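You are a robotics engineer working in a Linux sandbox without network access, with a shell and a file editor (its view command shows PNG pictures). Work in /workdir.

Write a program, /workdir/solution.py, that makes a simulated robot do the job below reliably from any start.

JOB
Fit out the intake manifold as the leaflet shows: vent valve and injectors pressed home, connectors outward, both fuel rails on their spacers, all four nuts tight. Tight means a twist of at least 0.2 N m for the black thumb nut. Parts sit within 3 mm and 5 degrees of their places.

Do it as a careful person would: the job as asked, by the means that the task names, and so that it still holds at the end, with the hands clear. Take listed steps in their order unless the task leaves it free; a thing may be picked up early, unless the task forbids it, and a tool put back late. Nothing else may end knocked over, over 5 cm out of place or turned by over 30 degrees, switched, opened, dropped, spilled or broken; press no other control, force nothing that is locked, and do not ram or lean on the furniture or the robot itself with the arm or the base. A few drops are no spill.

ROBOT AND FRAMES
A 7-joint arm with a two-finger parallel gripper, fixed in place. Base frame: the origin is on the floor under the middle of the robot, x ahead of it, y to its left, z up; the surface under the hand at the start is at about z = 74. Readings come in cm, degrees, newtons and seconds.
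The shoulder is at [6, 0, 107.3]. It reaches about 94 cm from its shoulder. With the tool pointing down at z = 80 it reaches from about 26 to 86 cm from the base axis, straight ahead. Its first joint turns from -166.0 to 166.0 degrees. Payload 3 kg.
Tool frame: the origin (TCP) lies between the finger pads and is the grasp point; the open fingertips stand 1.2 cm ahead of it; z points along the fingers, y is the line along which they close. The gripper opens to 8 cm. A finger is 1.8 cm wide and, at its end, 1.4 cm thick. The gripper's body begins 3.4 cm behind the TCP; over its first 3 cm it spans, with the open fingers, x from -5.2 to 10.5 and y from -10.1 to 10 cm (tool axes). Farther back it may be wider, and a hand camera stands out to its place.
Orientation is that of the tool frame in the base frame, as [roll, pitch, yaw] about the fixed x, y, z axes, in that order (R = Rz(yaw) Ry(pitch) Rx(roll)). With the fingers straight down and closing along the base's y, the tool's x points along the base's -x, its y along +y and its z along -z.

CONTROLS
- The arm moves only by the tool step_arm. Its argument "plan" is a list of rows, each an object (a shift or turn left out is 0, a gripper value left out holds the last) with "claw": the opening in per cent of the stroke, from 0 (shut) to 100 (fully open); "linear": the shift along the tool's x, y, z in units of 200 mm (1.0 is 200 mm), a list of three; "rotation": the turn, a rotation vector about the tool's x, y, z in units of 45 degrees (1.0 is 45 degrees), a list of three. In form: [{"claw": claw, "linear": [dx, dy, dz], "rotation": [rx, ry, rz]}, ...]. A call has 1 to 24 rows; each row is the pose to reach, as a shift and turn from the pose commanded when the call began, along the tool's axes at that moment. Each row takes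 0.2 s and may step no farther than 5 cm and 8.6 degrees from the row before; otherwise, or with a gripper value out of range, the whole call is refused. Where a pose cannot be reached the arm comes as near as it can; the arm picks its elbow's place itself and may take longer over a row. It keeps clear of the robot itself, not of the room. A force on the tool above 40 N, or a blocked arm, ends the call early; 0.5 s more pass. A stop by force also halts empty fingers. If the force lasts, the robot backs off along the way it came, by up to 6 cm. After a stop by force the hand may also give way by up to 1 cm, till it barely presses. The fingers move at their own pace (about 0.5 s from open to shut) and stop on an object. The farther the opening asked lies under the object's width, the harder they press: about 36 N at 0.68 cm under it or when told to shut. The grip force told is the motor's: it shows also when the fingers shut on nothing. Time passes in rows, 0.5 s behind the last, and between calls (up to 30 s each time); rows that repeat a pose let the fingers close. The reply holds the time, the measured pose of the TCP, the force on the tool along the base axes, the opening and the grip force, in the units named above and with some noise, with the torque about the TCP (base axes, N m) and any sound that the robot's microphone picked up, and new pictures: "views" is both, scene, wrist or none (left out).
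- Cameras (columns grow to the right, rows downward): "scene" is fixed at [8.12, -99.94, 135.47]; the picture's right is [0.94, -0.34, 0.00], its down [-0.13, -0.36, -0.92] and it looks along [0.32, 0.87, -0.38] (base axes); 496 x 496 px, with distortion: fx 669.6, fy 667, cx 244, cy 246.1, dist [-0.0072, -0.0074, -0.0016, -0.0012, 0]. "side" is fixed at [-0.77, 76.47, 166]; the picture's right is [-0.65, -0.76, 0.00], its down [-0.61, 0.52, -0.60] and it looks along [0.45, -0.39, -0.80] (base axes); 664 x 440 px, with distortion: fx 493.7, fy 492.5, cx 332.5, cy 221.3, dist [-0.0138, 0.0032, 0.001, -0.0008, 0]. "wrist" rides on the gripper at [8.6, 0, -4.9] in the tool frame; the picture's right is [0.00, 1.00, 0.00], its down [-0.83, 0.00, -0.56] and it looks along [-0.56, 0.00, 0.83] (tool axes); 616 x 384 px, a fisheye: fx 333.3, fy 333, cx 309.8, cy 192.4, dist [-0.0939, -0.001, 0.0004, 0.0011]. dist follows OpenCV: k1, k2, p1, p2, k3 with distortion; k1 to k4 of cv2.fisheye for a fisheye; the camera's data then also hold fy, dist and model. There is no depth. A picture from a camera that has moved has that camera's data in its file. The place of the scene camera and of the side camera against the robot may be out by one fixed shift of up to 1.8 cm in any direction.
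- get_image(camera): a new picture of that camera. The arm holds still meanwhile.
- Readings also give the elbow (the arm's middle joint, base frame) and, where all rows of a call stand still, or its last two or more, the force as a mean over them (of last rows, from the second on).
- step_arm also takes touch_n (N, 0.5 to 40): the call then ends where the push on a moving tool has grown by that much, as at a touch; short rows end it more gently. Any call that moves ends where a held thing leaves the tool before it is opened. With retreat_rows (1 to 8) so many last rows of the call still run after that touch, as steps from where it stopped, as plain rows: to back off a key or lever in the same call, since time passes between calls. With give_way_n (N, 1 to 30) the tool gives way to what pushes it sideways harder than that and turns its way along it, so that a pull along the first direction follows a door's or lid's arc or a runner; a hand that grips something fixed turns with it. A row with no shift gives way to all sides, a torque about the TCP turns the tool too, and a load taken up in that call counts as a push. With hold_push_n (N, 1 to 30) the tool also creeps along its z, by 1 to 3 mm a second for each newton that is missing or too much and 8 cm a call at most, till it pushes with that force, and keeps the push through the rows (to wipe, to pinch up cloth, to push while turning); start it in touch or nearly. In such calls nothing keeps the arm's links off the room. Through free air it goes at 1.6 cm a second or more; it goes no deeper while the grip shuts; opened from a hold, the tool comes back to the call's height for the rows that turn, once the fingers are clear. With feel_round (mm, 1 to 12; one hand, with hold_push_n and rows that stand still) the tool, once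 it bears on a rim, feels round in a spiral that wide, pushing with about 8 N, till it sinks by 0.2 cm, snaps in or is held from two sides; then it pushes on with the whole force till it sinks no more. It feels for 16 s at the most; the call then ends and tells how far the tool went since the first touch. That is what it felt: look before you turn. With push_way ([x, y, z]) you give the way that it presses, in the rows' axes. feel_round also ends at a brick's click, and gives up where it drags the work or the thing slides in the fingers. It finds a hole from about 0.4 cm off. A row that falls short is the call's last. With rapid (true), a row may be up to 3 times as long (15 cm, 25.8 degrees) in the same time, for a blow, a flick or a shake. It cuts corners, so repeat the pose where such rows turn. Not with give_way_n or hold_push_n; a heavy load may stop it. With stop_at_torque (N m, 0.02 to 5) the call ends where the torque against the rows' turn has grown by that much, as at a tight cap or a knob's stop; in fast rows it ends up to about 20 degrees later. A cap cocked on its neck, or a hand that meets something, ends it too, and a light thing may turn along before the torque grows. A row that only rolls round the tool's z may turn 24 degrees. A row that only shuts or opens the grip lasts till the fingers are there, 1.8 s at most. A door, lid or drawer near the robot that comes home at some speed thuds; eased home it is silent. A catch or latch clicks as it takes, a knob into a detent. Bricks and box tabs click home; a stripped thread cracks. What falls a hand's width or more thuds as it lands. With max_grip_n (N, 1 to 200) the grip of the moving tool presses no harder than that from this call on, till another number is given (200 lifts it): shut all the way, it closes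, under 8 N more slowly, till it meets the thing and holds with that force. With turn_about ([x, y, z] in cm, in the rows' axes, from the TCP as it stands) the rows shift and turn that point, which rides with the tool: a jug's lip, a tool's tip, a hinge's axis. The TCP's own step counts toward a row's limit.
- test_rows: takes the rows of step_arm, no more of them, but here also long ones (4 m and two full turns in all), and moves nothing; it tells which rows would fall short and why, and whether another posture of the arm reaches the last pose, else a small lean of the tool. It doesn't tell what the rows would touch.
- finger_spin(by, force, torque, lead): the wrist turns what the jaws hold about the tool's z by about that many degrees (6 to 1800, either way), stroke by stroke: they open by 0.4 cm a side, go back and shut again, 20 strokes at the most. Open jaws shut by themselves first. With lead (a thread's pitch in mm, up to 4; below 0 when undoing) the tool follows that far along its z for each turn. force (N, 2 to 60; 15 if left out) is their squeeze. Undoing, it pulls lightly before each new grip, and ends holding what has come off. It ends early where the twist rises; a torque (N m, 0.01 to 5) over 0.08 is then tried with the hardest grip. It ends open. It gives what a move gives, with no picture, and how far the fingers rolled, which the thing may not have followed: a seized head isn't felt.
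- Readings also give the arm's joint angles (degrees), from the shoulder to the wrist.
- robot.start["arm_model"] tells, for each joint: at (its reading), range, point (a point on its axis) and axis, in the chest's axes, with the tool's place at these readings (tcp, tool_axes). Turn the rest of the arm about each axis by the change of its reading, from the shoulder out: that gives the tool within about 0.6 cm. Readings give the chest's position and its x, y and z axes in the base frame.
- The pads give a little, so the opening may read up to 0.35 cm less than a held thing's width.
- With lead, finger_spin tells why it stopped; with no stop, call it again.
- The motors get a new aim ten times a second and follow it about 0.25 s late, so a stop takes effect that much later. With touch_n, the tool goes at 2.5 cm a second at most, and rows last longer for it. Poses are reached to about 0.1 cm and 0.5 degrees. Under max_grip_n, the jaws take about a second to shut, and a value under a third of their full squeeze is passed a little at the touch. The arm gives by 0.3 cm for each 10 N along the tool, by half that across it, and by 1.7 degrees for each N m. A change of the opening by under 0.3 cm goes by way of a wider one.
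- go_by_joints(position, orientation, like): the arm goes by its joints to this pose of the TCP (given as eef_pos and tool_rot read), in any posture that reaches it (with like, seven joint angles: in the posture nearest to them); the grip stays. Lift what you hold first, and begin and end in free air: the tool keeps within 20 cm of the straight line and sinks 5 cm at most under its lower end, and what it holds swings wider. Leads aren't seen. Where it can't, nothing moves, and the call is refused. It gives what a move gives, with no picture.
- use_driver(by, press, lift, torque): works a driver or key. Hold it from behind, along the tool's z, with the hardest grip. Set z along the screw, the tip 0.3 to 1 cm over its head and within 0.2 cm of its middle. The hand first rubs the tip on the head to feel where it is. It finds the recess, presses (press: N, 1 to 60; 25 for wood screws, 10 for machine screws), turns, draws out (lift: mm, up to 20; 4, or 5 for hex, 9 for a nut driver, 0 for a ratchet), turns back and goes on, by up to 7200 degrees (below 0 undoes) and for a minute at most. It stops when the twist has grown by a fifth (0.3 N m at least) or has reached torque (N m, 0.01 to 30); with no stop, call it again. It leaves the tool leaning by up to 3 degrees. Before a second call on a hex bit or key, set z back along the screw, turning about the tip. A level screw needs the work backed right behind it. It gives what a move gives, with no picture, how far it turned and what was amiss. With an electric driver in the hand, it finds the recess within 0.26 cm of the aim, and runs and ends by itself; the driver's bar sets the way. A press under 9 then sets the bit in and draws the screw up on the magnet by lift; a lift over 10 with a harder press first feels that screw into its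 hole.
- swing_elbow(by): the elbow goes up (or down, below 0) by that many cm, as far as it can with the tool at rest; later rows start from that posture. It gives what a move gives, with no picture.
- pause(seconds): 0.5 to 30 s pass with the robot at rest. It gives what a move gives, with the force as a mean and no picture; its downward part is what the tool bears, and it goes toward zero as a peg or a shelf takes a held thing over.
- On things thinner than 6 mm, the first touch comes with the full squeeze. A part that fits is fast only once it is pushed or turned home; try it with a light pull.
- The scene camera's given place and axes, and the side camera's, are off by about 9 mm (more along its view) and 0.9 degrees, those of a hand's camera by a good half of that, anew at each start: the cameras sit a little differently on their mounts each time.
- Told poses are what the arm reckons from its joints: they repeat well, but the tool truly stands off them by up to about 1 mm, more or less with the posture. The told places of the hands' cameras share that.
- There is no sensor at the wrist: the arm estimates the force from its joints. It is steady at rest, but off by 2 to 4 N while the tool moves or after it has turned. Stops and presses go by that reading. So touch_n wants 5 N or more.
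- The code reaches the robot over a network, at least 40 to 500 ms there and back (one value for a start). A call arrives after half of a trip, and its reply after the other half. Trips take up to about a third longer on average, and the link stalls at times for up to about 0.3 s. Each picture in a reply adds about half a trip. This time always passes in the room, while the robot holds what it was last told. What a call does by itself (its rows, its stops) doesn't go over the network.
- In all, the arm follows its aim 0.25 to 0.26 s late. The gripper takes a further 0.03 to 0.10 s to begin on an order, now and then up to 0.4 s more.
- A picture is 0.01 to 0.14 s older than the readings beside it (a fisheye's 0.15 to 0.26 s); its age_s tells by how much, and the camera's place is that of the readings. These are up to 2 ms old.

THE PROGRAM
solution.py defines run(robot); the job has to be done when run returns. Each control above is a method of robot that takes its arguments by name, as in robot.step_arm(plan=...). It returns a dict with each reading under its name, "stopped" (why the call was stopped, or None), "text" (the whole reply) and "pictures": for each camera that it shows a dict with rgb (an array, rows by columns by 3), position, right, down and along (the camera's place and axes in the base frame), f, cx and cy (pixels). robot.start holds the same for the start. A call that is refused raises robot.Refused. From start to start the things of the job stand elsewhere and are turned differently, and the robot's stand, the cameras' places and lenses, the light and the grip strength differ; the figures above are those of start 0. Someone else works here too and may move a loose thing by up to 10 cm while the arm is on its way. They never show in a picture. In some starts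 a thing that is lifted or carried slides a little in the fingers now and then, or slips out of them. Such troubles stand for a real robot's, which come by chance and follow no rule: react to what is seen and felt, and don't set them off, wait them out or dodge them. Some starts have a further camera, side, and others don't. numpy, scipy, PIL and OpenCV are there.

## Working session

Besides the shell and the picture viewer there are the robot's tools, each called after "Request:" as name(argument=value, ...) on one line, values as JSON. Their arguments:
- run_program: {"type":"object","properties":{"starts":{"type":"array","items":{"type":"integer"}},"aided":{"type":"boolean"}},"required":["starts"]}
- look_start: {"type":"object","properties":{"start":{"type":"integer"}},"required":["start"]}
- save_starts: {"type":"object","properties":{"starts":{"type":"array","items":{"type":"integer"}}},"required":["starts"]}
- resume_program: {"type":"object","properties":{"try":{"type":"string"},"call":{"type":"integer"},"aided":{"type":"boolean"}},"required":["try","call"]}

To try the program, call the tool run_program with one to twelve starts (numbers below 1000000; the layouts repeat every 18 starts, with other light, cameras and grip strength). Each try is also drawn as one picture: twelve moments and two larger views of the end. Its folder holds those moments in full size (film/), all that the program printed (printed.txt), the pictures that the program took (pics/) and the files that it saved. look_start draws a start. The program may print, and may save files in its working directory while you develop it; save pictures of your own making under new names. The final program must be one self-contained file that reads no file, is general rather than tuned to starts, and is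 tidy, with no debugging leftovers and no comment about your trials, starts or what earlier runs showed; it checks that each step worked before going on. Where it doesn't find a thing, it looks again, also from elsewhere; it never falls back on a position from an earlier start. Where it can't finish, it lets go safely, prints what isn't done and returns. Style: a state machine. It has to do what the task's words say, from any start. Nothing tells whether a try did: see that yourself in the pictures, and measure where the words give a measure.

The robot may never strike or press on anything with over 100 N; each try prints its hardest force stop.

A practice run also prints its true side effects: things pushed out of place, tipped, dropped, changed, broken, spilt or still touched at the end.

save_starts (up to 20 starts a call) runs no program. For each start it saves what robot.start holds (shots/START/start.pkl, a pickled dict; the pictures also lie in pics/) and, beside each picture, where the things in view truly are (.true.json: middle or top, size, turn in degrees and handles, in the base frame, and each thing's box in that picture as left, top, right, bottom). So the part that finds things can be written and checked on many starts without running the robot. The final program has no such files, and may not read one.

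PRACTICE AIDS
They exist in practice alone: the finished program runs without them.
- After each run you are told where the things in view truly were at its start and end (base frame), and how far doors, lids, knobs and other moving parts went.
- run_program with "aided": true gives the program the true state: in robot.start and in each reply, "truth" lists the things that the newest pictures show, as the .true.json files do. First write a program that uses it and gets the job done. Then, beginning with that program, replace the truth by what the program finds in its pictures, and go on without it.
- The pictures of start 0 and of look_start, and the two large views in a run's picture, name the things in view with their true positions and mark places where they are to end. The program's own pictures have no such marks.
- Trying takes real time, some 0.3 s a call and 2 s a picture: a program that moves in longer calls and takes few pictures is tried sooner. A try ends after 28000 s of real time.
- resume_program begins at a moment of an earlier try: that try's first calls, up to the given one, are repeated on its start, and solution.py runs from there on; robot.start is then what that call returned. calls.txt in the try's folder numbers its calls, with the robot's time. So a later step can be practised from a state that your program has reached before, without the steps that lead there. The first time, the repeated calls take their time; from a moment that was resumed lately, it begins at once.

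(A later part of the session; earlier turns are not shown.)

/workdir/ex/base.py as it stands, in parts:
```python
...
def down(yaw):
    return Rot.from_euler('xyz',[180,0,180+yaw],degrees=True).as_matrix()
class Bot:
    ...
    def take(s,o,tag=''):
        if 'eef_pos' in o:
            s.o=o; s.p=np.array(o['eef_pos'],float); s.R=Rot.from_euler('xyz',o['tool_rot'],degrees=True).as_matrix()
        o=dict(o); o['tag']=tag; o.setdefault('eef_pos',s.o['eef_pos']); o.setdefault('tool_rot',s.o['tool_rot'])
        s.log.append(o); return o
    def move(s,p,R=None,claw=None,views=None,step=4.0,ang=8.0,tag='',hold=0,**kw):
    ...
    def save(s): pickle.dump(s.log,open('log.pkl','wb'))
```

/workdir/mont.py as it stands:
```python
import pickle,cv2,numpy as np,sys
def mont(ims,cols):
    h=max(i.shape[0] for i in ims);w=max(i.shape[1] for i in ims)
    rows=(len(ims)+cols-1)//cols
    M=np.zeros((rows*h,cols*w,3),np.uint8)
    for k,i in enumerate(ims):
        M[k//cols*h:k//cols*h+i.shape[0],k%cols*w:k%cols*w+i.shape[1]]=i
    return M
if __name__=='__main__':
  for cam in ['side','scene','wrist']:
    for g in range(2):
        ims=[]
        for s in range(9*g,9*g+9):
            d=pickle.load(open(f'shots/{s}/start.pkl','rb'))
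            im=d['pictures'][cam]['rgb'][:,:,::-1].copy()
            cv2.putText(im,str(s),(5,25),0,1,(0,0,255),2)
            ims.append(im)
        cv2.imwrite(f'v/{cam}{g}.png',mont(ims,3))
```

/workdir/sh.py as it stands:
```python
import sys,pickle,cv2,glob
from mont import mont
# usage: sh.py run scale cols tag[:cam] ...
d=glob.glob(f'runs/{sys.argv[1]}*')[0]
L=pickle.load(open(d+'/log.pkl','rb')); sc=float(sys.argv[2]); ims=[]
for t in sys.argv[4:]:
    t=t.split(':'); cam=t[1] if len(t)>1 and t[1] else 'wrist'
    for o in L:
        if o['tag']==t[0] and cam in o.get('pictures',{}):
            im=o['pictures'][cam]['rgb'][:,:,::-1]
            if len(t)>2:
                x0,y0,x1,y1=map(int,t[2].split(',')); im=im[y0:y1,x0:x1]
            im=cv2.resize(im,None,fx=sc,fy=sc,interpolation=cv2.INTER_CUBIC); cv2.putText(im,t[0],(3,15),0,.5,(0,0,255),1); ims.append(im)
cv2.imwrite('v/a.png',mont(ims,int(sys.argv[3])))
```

View /workdir/v/a.png

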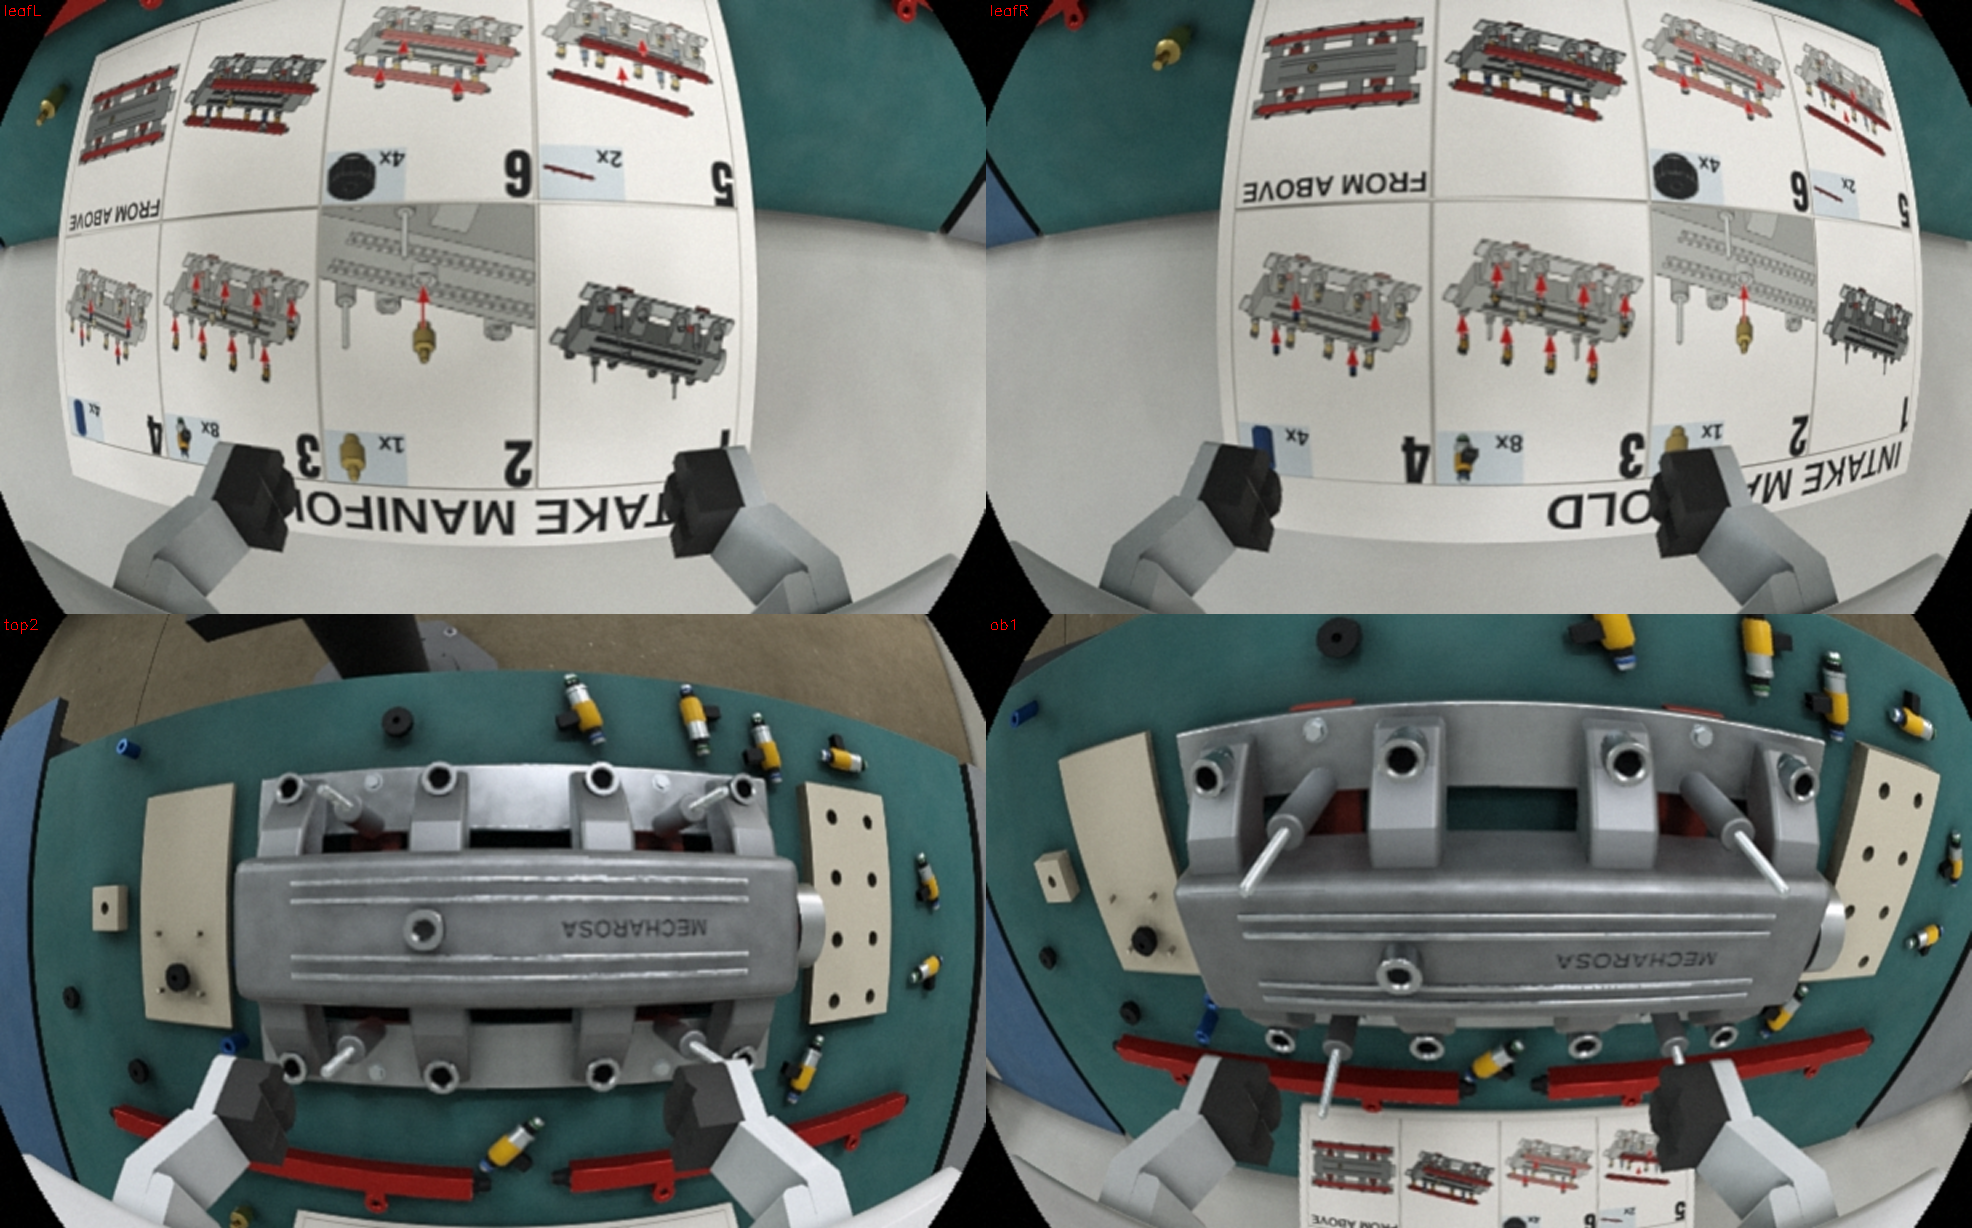

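```bash
cd /workdir; python3 sh.py 002 2 2 inj1 inj2::100,0,480,384 sm1 sm0::100,0,480,384; cp v/a.png v/b.png; python3 - <<'E'
import pickle,cv2,numpy as np
from mont import mont
L={o['tag']:o for o in pickle.load(open('runs/002_start0/log.pkl','rb'))}
g=lambda t:L[t]['pictures']['wrist']['rgb'][:,:,::-1]
def z(im,b,s,gam=1):
    im=im[b[1]:b[3],b[0]:b[2]]; im=(255*(im/255.)**gam).astype(np.uint8)
    return cv2.resize(im,None,fx=s,fy=s,interpolation=cv2.INTER_CUBIC)
m=np.mean([g(t) for t in L if t],0)
m=np.clip(m*3,0,255)
ims=[z(m,(115,265,205,355),7),z(m,(405,265,495,355),7),z(g('leafL'),(190,130,350,310),3.5)[::-1,::-1],z(g('leafR'),(160,0,290,100),5)[::-1,::-1],z(g('leafR'),(280,0,410,100),5)[::-1,::-1],z(g('leafR'),(275,140,420,310),3.7)[::-1,::-1]]
cv2.imwrite('v/a.png',mont(ims,3))
E
```

```text
(no output)
```

View /workdir/v/a.png

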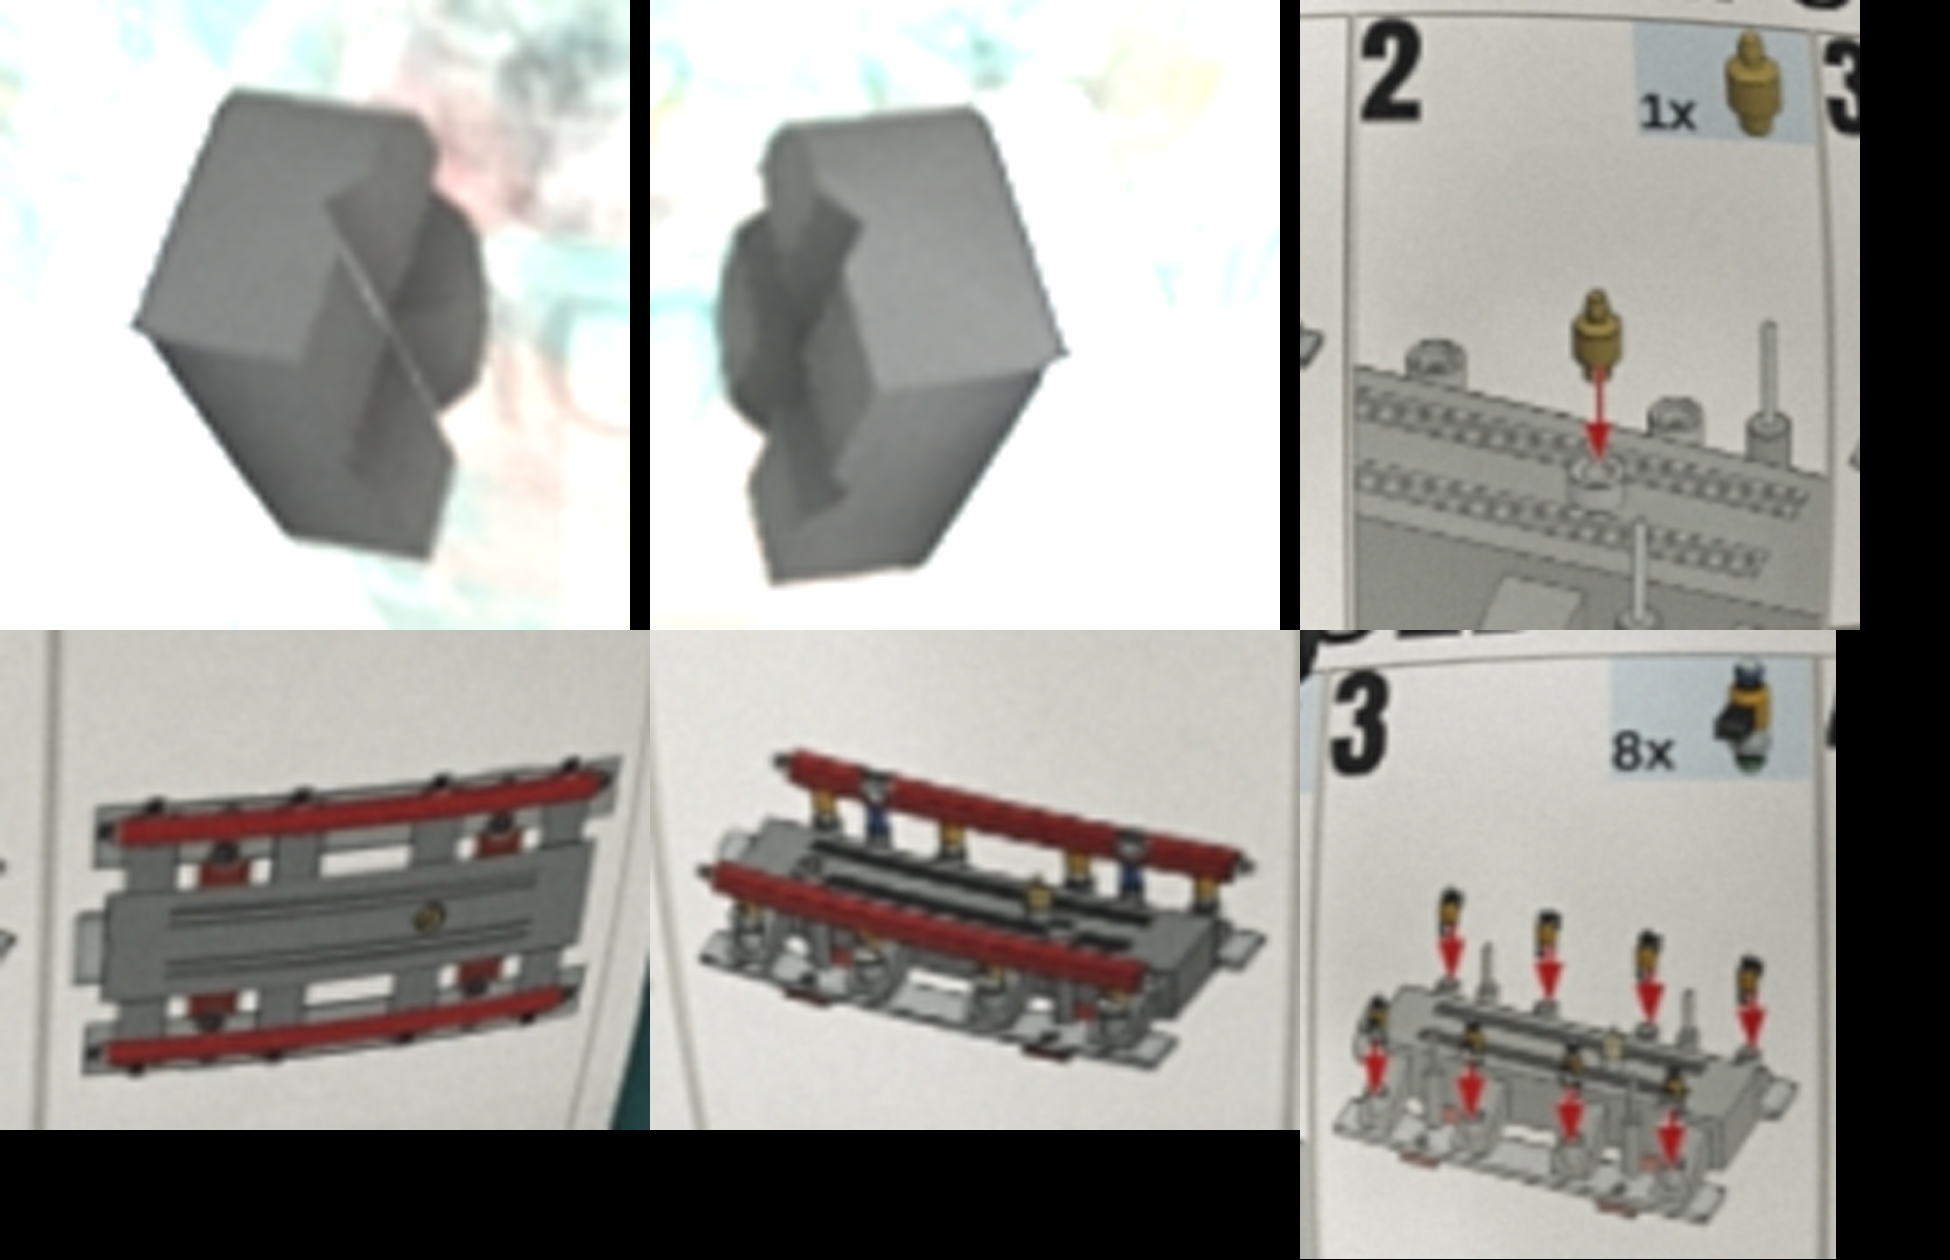

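View /workdir/v/b.png

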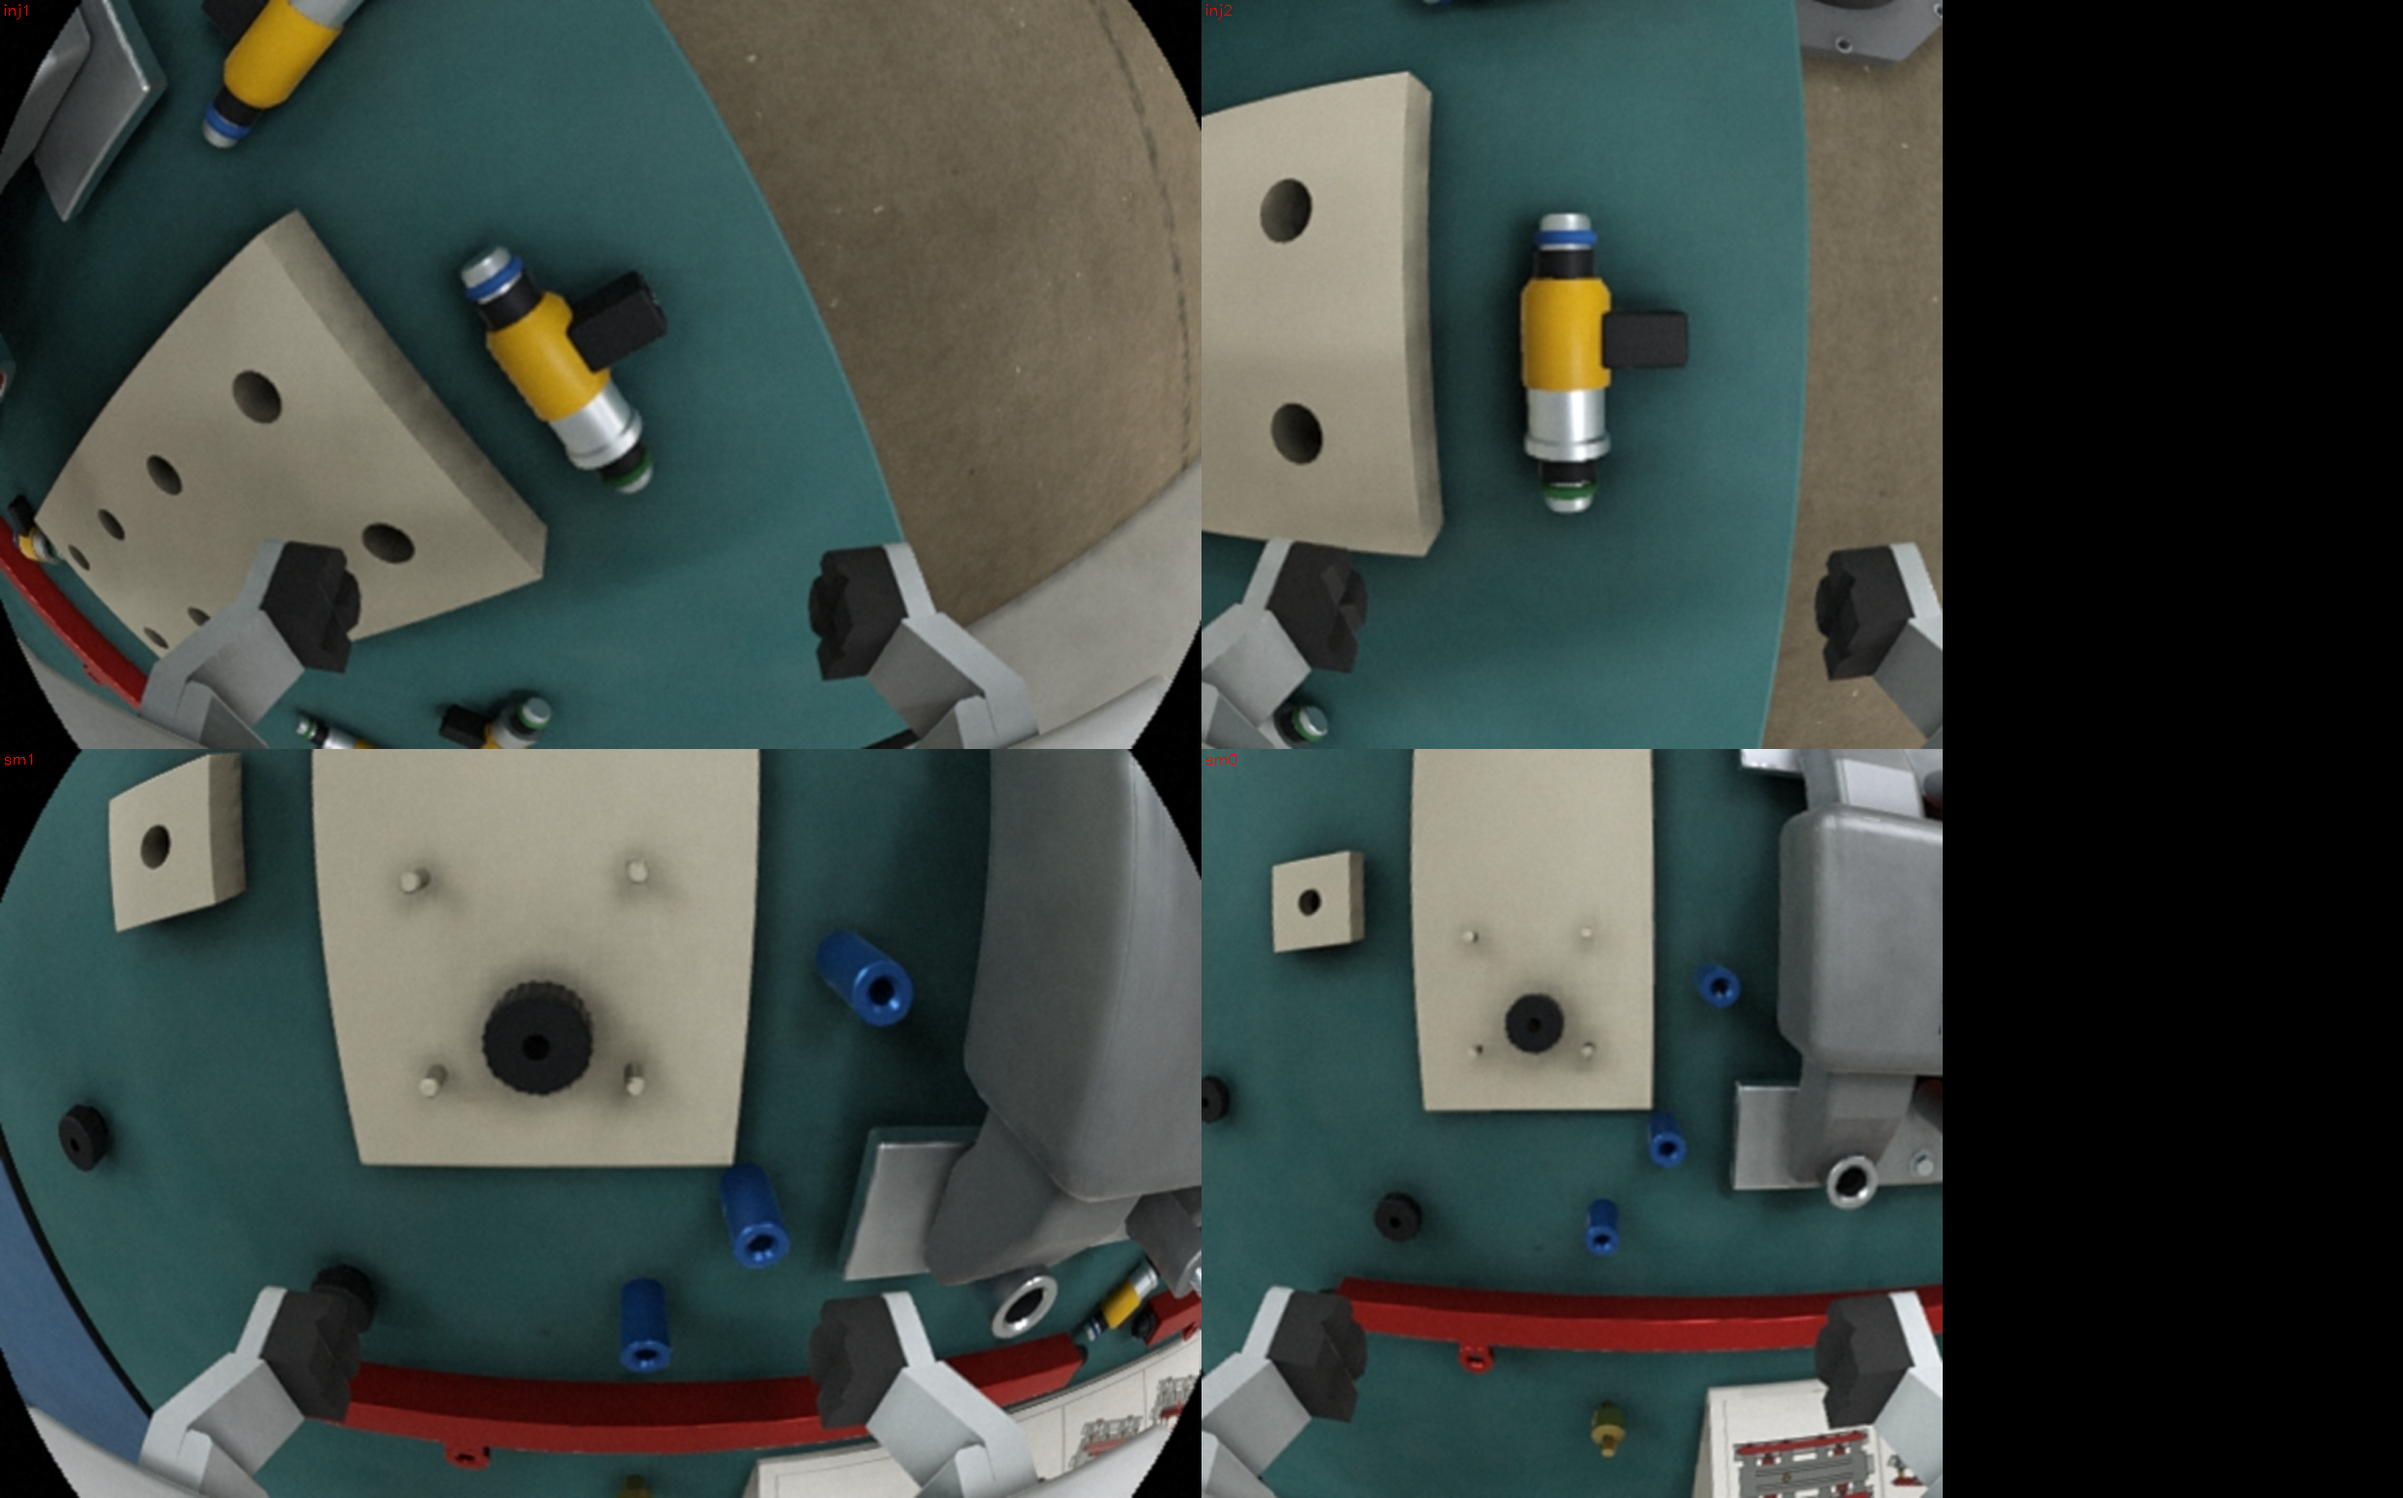

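```bash
cd /workdir; cat > geo.py <<'E'
import pickle,cv2,numpy as np,glob
from scipy.spatial.transform import Rotation as Rot
from scipy.optimize import least_squares
from mont import mont
np.set_printoptions(precision=3,suppress=True,linewidth=160)
CAM_P=np.array([8.6,0,-4.9]); 
CAM_R=Rot.from_matrix(np.array([[0,1,0],[-0.8266,0,-0.5628],[-0.5628,0,0.8266]]).T).as_matrix()
def load(r): return pickle.load(open(glob.glob(f'runs/{r}*')[0]+'/log.pkl','rb'))
def tool(o): return np.array(o['eef_pos']),Rot.from_euler('xyz',o['tool_rot'],degrees=True).as_matrix()
class V:
    def __init__(s,o,cal=np.zeros(6),cam='wrist'):
        p=o['pictures'][cam]; s.o=o; s.im=p['rgb'][:,:,::-1].copy(); s.pic=p; s.tag=o.get('tag','')
        s.R0=Rot.from_matrix(np.c_[p['right'],p['down'],p['along']]).as_matrix(); s.p0=np.array(p['position']); s.set(cal)
    def set(s,cal):
        s.R=s.R0@Rot.from_rotvec(cal[3:6]).as_matrix(); s.p=s.p0+s.R0@cal[:3]
    def proj(s,X):
        c=(np.asarray(X,float)-s.p)@s.R; k=s.pic['dist']
        if s.pic['model']!='fisheye':
            return cv2.projectPoints(c.reshape(-1,3),np.zeros(3),np.zeros(3),np.array([[s.pic['f'],0,s.pic['cx']],[0,s.pic['fy'],s.pic['cy']],[0,0,1]]),k)[0].reshape(c.shape[:-1]+(2,))
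        r=np.hypot(c[...,0],c[...,1])+1e-9; t=np.arctan2(r,c[...,2]); t2=t*t
        d=t*(1+t2*(k[0]+t2*(k[1]+t2*(k[2]+t2*k[3]))))/r
        return np.stack([s.pic['f']*d*c[...,0]+s.pic['cx'],s.pic['fy']*d*c[...,1]+s.pic['cy']],-1)
    def ray(s,uv):
        uv=np.asarray(uv,float); x=(uv[...,0]-s.pic['cx'])/s.pic['f']; y=(uv[...,1]-s.pic['cy'])/s.pic['fy']; k=s.pic['dist']
        d=np.hypot(x,y)+1e-9; t=d.copy()
        for _ in range(20): t2=t*t; t=d/(1+t2*(k[0]+t2*(k[1]+t2*(k[2]+t2*k[3]))))
        return np.stack([np.sin(t)*x/d,np.sin(t)*y/d,np.cos(t)],-1)@s.R.T
    def onz(s,uv,z):
        r=s.ray(uv); return s.p+r*((z-s.p[2])/r[...,2])[...,None]
    def ortho(s,c,w,h,res,ex=(1,0,0),ey=(0,-1,0),grid=0):
        u=(np.arange(int(w/res)+1)*res-w/2); v=(np.arange(int(h/res)+1)*res-h/2)
        X=np.array(c)+u[None,:,None]*np.array(ex)+v[:,None,None]*np.array(ey)
        m=s.proj(X).astype(np.float32); im=cv2.remap(s.im,m[...,0],m[...,1],cv2.INTER_CUBIC)
        if grid:
            for a in np.arange(-int(w/2/grid),int(w/2/grid)+1)*grid:
                for b in np.arange(-int(h/2/grid),int(h/2/grid)+1)*grid:
                    cv2.circle(im,(int(round((a+w/2)/res)),int(round((b+h/2)/res))),2 if a==0 or b==0 else 1,(255,0,255),-1)
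        return im
E
cat > g1.py <<'E'
from geo import *
L={o['tag']:V(o) for o in load('002') if o['tag']}
a=np.array([(289,789),(439,778),(599,777),(740,789),(290,1068),(442,1077),(602,1074),(742,1060),(424,930),(323,790),(724,790),(328,1070)])/1.6-[0,384]
b=np.array([(1206,777),(1402,757),(1628,761),(1802,784),(1280,1040),(1426,1047),(1584,1045),(1722,1036),(1398,975),(1246,890),(1783,888),(1323,1113)])/1.6-[616,384]
P=np.array([least_squares(lambda X:np.r_[L['top2'].proj(X)-u,L['ob1'].proj(X)-v],[50,20,80]).x for u,v in zip(a,b)])
print(P)
np.save('P0.npy',P)
ims=[]
for t in ['top','top2','top3','top4','ob1','ob2','top5']:
    for X in P[:9]:
        ims.append(L[t].ortho(X,5,5,0.04,grid=5))
cv2.imwrite('v/a.png',mont(ims,9))
for t in ['top','top3','ob1','inj1']:
    p,R=tool(L[t].o); print(R.T@(L[t].p0-p),Rot.from_matrix(CAM_R.T@R.T@L[t].R0).as_rotvec(degrees=True))
E
python3 g1.py
```

```text
[[40.483  7.132 79.981]
 [40.323 18.189 79.947]
 [40.207 29.151 80.139]
 [40.252 40.261 80.002]
 [60.757  7.156 79.976]
 [60.777 18.308 79.868]
 [60.734 29.413 79.814]
 [60.529 40.481 79.984]
 [50.573 17.806 83.914]
 [42.88  12.673 87.935]
 [42.651 34.932 87.778]
 [58.272 12.791 87.757]]
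[ 8.522  0.014 -4.809] [0.018 0.051 0.031]
[ 8.544 -0.004 -4.833] [ 0.02  -0.008  0.042]
[ 8.578  0.009 -4.78 ] [ 0.026 -0.05   0.029]
[ 8.605 -0.    -4.81 ] [ 0.029 -0.082  0.003]
```

View /workdir/v/a.png

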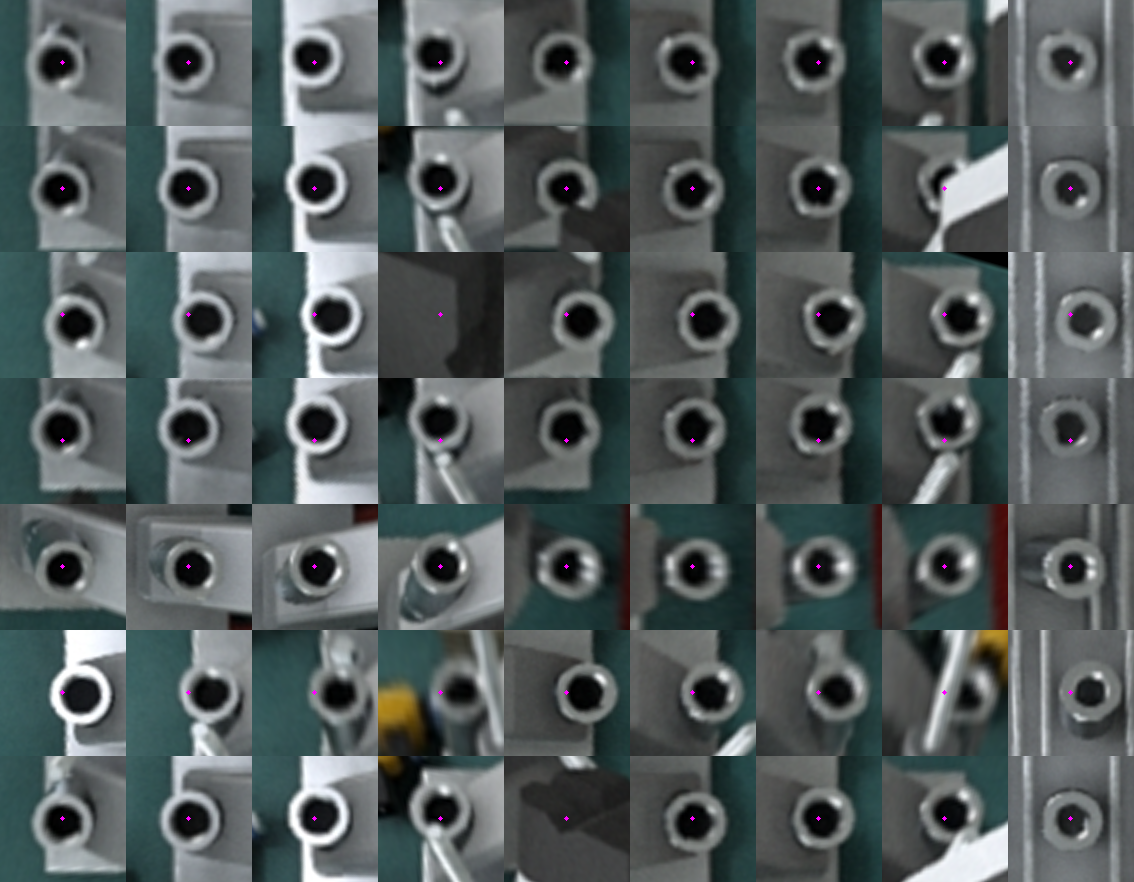

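```bash
cd /workdir; cat >> geo.py <<'E'
from scipy.ndimage import map_coordinates
def ring(v,X,ro=1.2,win=1.2):
    res=0.05; g=v.ortho(X,2*(win+1.3),2*(win+1.3),res,ey=(0,1,0)).mean(2).astype(np.float32)
    u=np.arange(-24,25)*res; r=np.hypot(u[:,None],u[None]); T=((r>0.62)*1.).astype(np.float32); M=((r<0.5)|((r>0.85)&(r<1.12))).astype(np.float32)
    c=cv2.matchTemplate(g,T,cv2.TM_CCOEFF_NORMED,mask=M); c[~np.isfinite(c)]=0
    j,i=np.unravel_index(c.argmax(),c.shape); sc=c[j,i]
    C=np.array(X,float)+[(i+24)*res-win-1.3,(j+24)*res-win-1.3,0]
    G=v.im.mean(2); a=np.linspace(0,2*np.pi,48,endpoint=False); d=np.c_[np.cos(a),np.sin(a),0*a]
    for it in range(4):
        rr=ro+np.arange(-14,15)*0.02
        m=v.proj(C+d[:,None]*rr[None,:,None]); I=map_coordinates(G,[m[...,1],m[...,0]],order=3)
        D=-(I[:,2:]-I[:,:-2]); k=D[:,1:-1].argmax(1)+1; n=np.arange(48)
        y0,y1,y2=D[n,k-1],D[n,k],D[n,k+1]; ok=(y1>=y0)&(y1>=y2)&(y1>3)
        e=rr[1:-1][k]+0.02*np.clip(0.5*(y0-y2)/(y0-2*y1+y2-1e-9),-1,1)-ro
        w=ok*np.minimum(y1,12)/12; A=np.c_[d[:,:2],np.ones(48)]; x=np.zeros(3)
        for s in (0.15,0.08,0.04,0.03,0.03):
            ww=w/(1+((e-A@x)/s)**2); x=np.linalg.solve(A.T@(A*ww[:,None])+np.diag([1e-3,1e-3,3]),A.T@(ww*e))
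        C[:2]+=x[:2]
    return C,sc,ww.sum()/48,x[2]
E
cat > g2.py <<'E'
from geo import *
L={o['tag']:V(o) for o in load('002') if o['tag']}
P=np.load('P0.npy')[:9]; cal=np.zeros(6)
for rep in range(2):
    obs=[]
    for t,v in L.items():
        v.set(cal)
        for k,X in enumerate(P):
            u=v.proj(X)
            if not(15<u[0]<600 and 15<u[1]<300) or (v.p-X)[2]/np.linalg.norm(v.p-X)<0.55: continue
            C,sc,q,dr=ring(v,X)
            if sc>0.8 and q>0.4: obs.append((t,k,v.proj(C),q,dr))
    def res(x):
        for v in L.values(): v.set(x[:6])
        return np.concatenate([L[t].proj(x[6+3*k:9+3*k])-u for t,k,u,q,dr in obs])
    r=least_squares(res,np.r_[cal,P.ravel()],loss='soft_l1',f_scale=0.5); cal=r.x[:6]; P=r.x[6:].reshape(-1,3)
    print(len(obs),cal[:3],np.degrees(cal[3:]),np.sqrt(np.mean(r.fun**2)),np.median([o[4] for o in obs]))
print(P)
f=r.fun.reshape(-1,2)
for t in L:
    i=[k for k,o in enumerate(obs) if o[0]==t]
    if i: print(t,len(i),f[i].mean(0),f[i].std(0))
np.save('cal0.npy',cal);np.save('P1.npy',P)
print(np.sqrt(np.diag(np.linalg.inv(r.jac.T@r.jac)))[:9]*0.5)
E
python3 g2.py
```

```text
52 [ 0.555  0.122 -0.092] [-0.525 -0.402  0.193] 0.3562683823834504 0.0049582211872072745
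51 [ 0.552  0.079 -0.072] [-0.597 -0.396  0.211] 0.37525721200510104 0.004508733163608101
[[40.783  7.392 80.161]
 [40.714 18.504 79.958]
 [40.454 29.899 79.062]
 [40.708 40.876 80.05 ]
 [61.122  7.401 80.247]
 [61.181 18.544 80.244]
 [61.15  29.691 80.278]
 [60.991 40.753 80.41 ]
 [50.946 18.116 84.187]]
top 8 [-0.017  0.641] [0.244 0.324]
top2 8 [-0.154 -0.031] [0.111 0.137]
top3 7 [ 0.076 -0.088] [0.121 0.17 ]
top4 5 [-0.129 -0.308] [0.246 0.291]
ob1 6 [ 0.329 -0.04 ] [0.171 0.184]
ob2 6 [ 0.078 -0.255] [0.303 0.794]
top5 5 [-0.042 -0.204] [0.132 0.14 ]
inj0 1 [-0.112  0.959] [0. 0.]
inj3 2 [-0.195 -0.14 ] [0.017 0.021]
sm0 3 [-0.07   0.105] [0.127 0.31 ]
[0.06  0.095 0.064 0.003 0.002 0.001 0.039 0.047 0.09 ]
```

```bash
cd /workdir; cat > g3.py <<'E'
from geo import *
cal=np.load('cal0.npy')
L={o['tag']:V(o,cal) for o in load('002') if o['tag']}
def gam(i): return (255*(i/255.)**0.6).astype(np.uint8)
ims=[gam(L['inj2'].ortho([34.85,56.7,74.93],8,5,0.008,ex=(0,-1,0),ey=(-1,0,0),grid=0.5)),
 gam(L['top'].ortho([50.9,24.1,75.8],50,30,0.05,ex=(0,-1,0),ey=(-1,0,0),grid=2)),
 gam(L['top'].ortho([50.9,24.1,82.5],50,30,0.05,ex=(0,-1,0),ey=(-1,0,0),grid=2)),
 gam(L['sm0'].ortho([73.2,0.5,76.4],50,30,0.05,ex=(0,-1,0),ey=(-1,0,0),grid=2))]
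cv2.imwrite('v/a.png',mont(ims,2))
E
python3 g3.py
```

```text
(no output)
```

View /workdir/v/a.png

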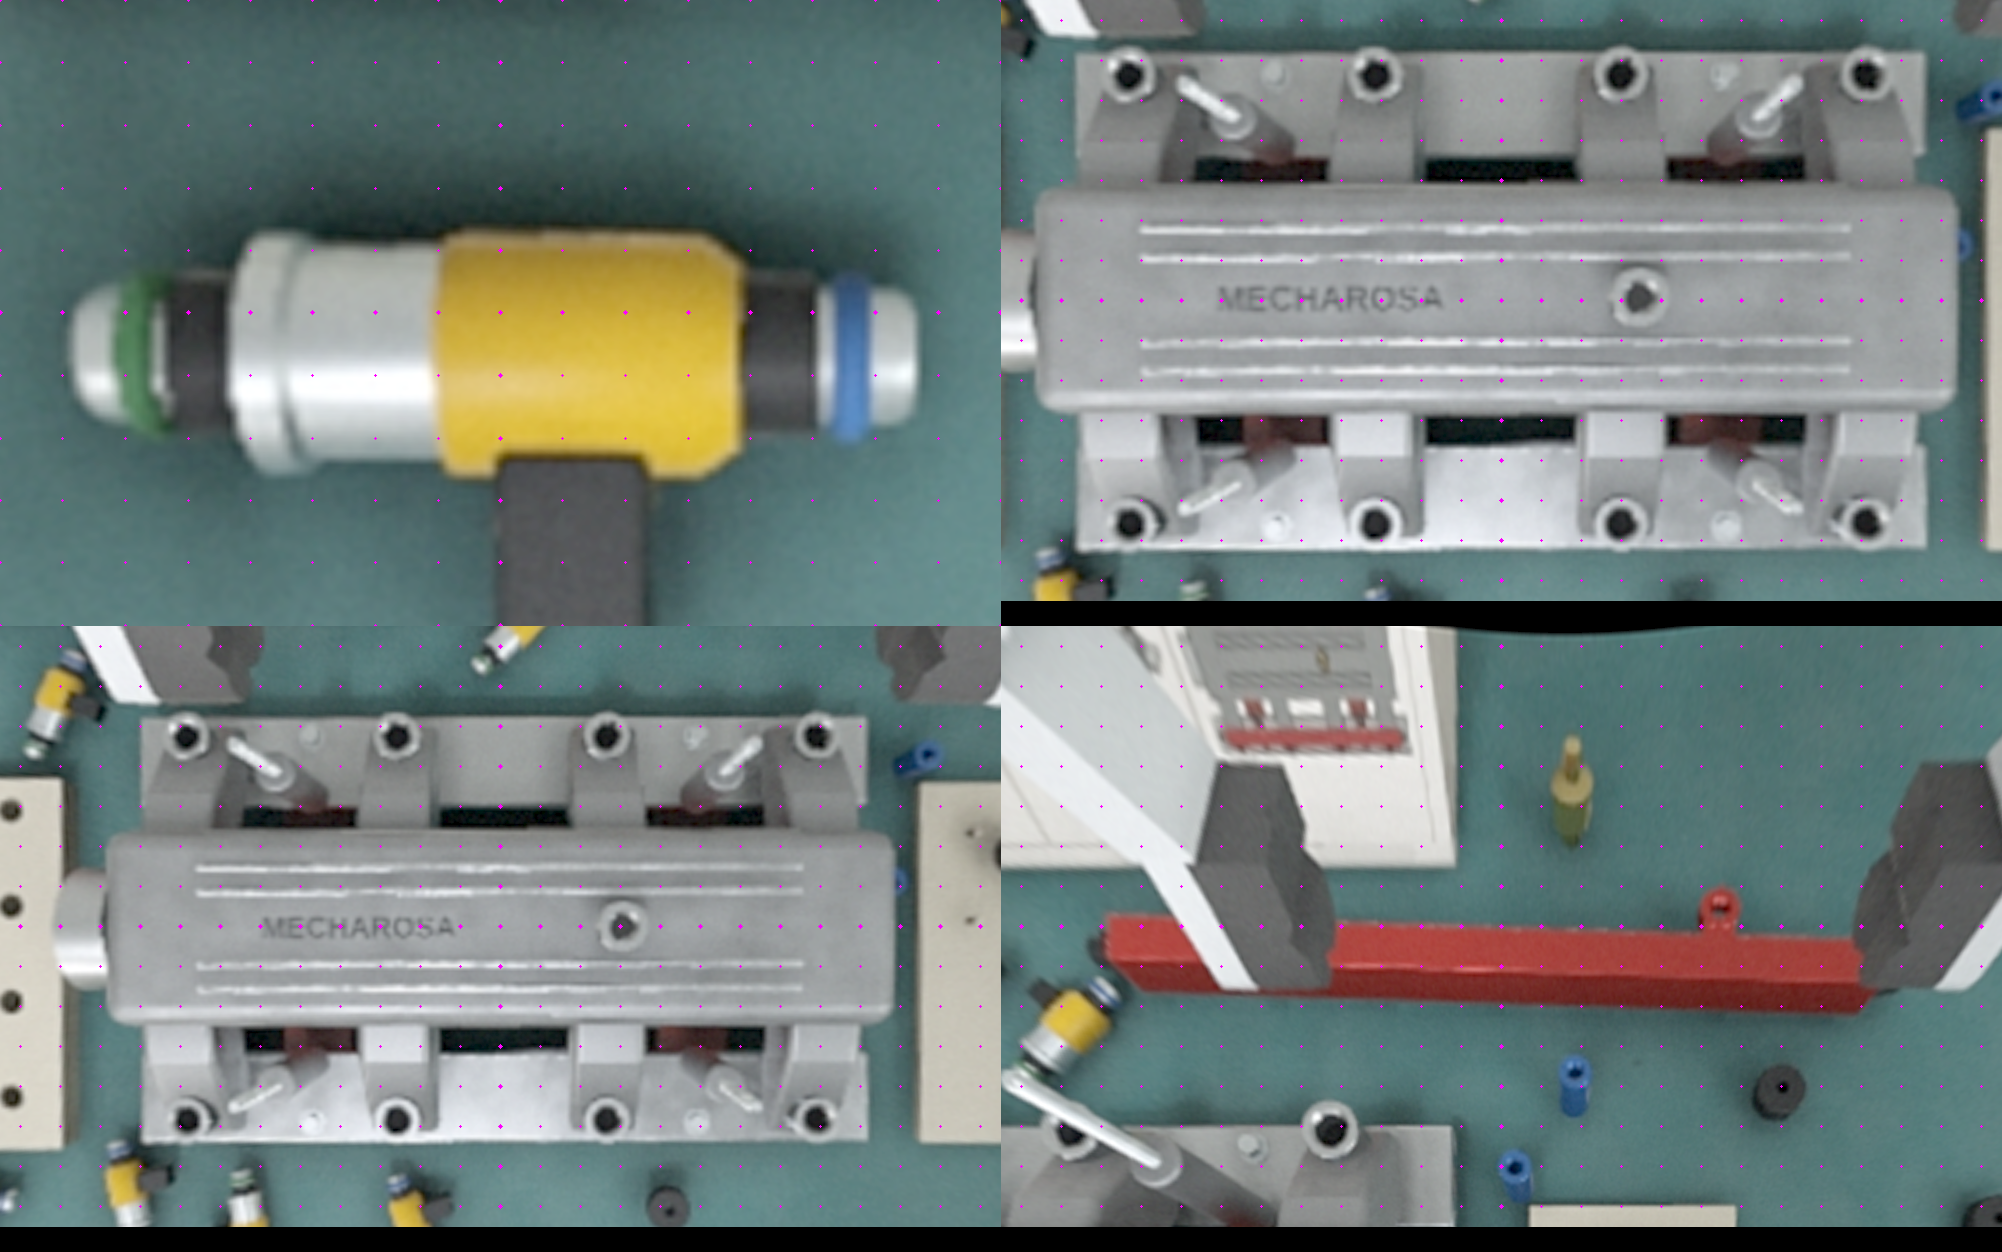

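```bash
cd /workdir; cat > g4.py <<'E'
from geo import *
cal=np.load('cal0.npy')
L={o['tag']:V(o,cal) for o in load('002') if o['tag']}
k=2464/2426/2
for t,uv,z,tr in [('sm1',(542,1053),76.5,(55.4,-6.2)),('sm1',(891,1002),77,(53.7,1.7)),('sm1',(769,1256),77,(61.0,-.4)),('sm1',(652,1367),77,(65.6,-3.4))]:
    print(L[t].onz(np.array(uv)*k-[0.25,384.25],z),tr)
E
python3 g4.py
cat >> ex/base.py <<'E'
    def grip(s,claw,n=None,views=None,tag='',rows=1):
        a={}
        if n: a['max_grip_n']=n
        if views: a['views']=views
        o=s.take(s.r.step_arm(plan=[dict(claw=claw)]*rows,**a),tag); s.say(tag); return o
    def say(s,tag=''):
        o=s.o; print(tag,'t',o['time_s'],'p',o['eef_pos'],o['tool_rot'],'F',o['wrist_force'],'gap',o['finger_gap'],o['grip_force'],o['stopped'] or '',{k:v for k,v in o.items() if k not in KN})
    def truth(s,name,near):
        l=[t for t in s.o.get('truth',[]) if name in t['name']]
        if l:
            t=min(l,key=lambda t:np.linalg.norm(np.array(t['centre'])-near)); print('   truth',t['centre'],t['yaw'],t['tilt'],t['foot_top_z'])
    def joints(s,p,R,like=None,tag=''):
        a=dict(like=list(map(float,like))) if like is not None else {}
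        o=s.take(s.r.go_by_joints(position=list(map(float,p)),orientation=Rot.from_matrix(R).as_euler('xyz',degrees=True).tolist(),**a),tag); s.say(tag); print('   q',o['joint angles']); return o
KN=['stopped', 'text', 'time_s', 'eef_pos', 'tool_rot', 'wrist_force', 'torque', 'finger_gap', 'grip_force', 'joint angles', 'elbow', "joints allow a turn about the tool's z of", 'chest position', 'chest axes', 'truth', 'pictures', 'tag']
def ry(a): return Rot.from_euler('y',a,degrees=True).as_matrix()
UP=np.array([0,0,1.])
E
cat > ex/e2.py <<'E'
def run(robot):
    b=Bot(robot)
    b.joints([62,-3.4,95],down(0),tag='gbj1')
    for i in range(3):
        b.take(robot.pause(seconds=0.5)); b.say('pause')
    for i in range(2):
        o=robot.get_image(camera='wrist'); print([k for k in o],o['pictures']['wrist']['position'],o['pictures']['wrist']['along'],o.get('eef_pos'))
    b.grip(0,views='wrist',tag='shut')
    b.grip(40,views='wrist',tag='open40')
    b.move([65.85,-3.4,80],down(0))
    b.move([65.85,-3.4,76.8],down(0),views='wrist',tag='sp_open'); b.say()
    b.grip(0,12,views='wrist',tag='sp12'); b.truth('spacer',b.p)
    b.grip(0,200,tag='sp200'); b.truth('spacer',b.p)
    b.move([65.85,-3.4,94],down(0),views='wrist',tag='sp_up'); b.truth('spacer',b.p)
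    b.move([58.6,12.95,91.5],down(0),views='wrist',tag='sp_over',hold=2); b.say(); b.truth('spacer',b.p)
    b.move([58.6,12.95,85],down(0),views='wrist',tag='sp_in',touch_n=6); b.say(); print(b.o['text']); b.truth('spacer',b.p)
    b.grip(40,tag='rel')
    b.move([58.6,12.95,96],down(0),views='wrist',tag='sp_done'); b.truth('spacer',b.p)
    g=np.array([33.9,56.1,75.3])
    R=down(90)@ry(-30); print('tool z',R[:,2])
    R=down(-90)@ry(30) 
    if R[1,2]<0: R=down(-90)@ry(-30)
    print('tool',R.round(2))
    b.joints(g+20*UP,R,tag='gbj2')
    b.move(g+4*UP,R,claw=58,views='wrist',tag='inj_pre',hold=1)
    b.move(g+0.3*UP,R,views='wrist',tag='inj_at',touch_n=6); b.say()
    b.grip(0,15,views='wrist',tag='inj15'); b.truth('inj',b.p)
    b.move(g+6*UP,R,views='both',tag='inj_up'); b.say(); b.truth('inj',b.p)
    b.take(robot.get_image(camera='side'),'inj_side')
    b.grip(0,200,views='wrist',tag='inj200',rows=3); b.truth('inj',b.p)
    b.move(g+2*UP,R)
    b.grip(0,3,views='wrist',tag='inj3',rows=5); b.truth('inj',b.p)
    b.grip(0,1,views='wrist',tag='inj1',rows=5); b.truth('inj',b.p)
    b.save()
E
cat ex/base.py ex/e2.py > solution.py
```

```text
[55.229 -6.063 76.5  ] (55.4, -6.2)
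[53.635  1.651 77.   ] (53.7, 1.7)
[60.775 -0.369 77.   ] (61.0, -0.4)
[65.332 -3.31  77.   ] (65.6, -3.4)
```

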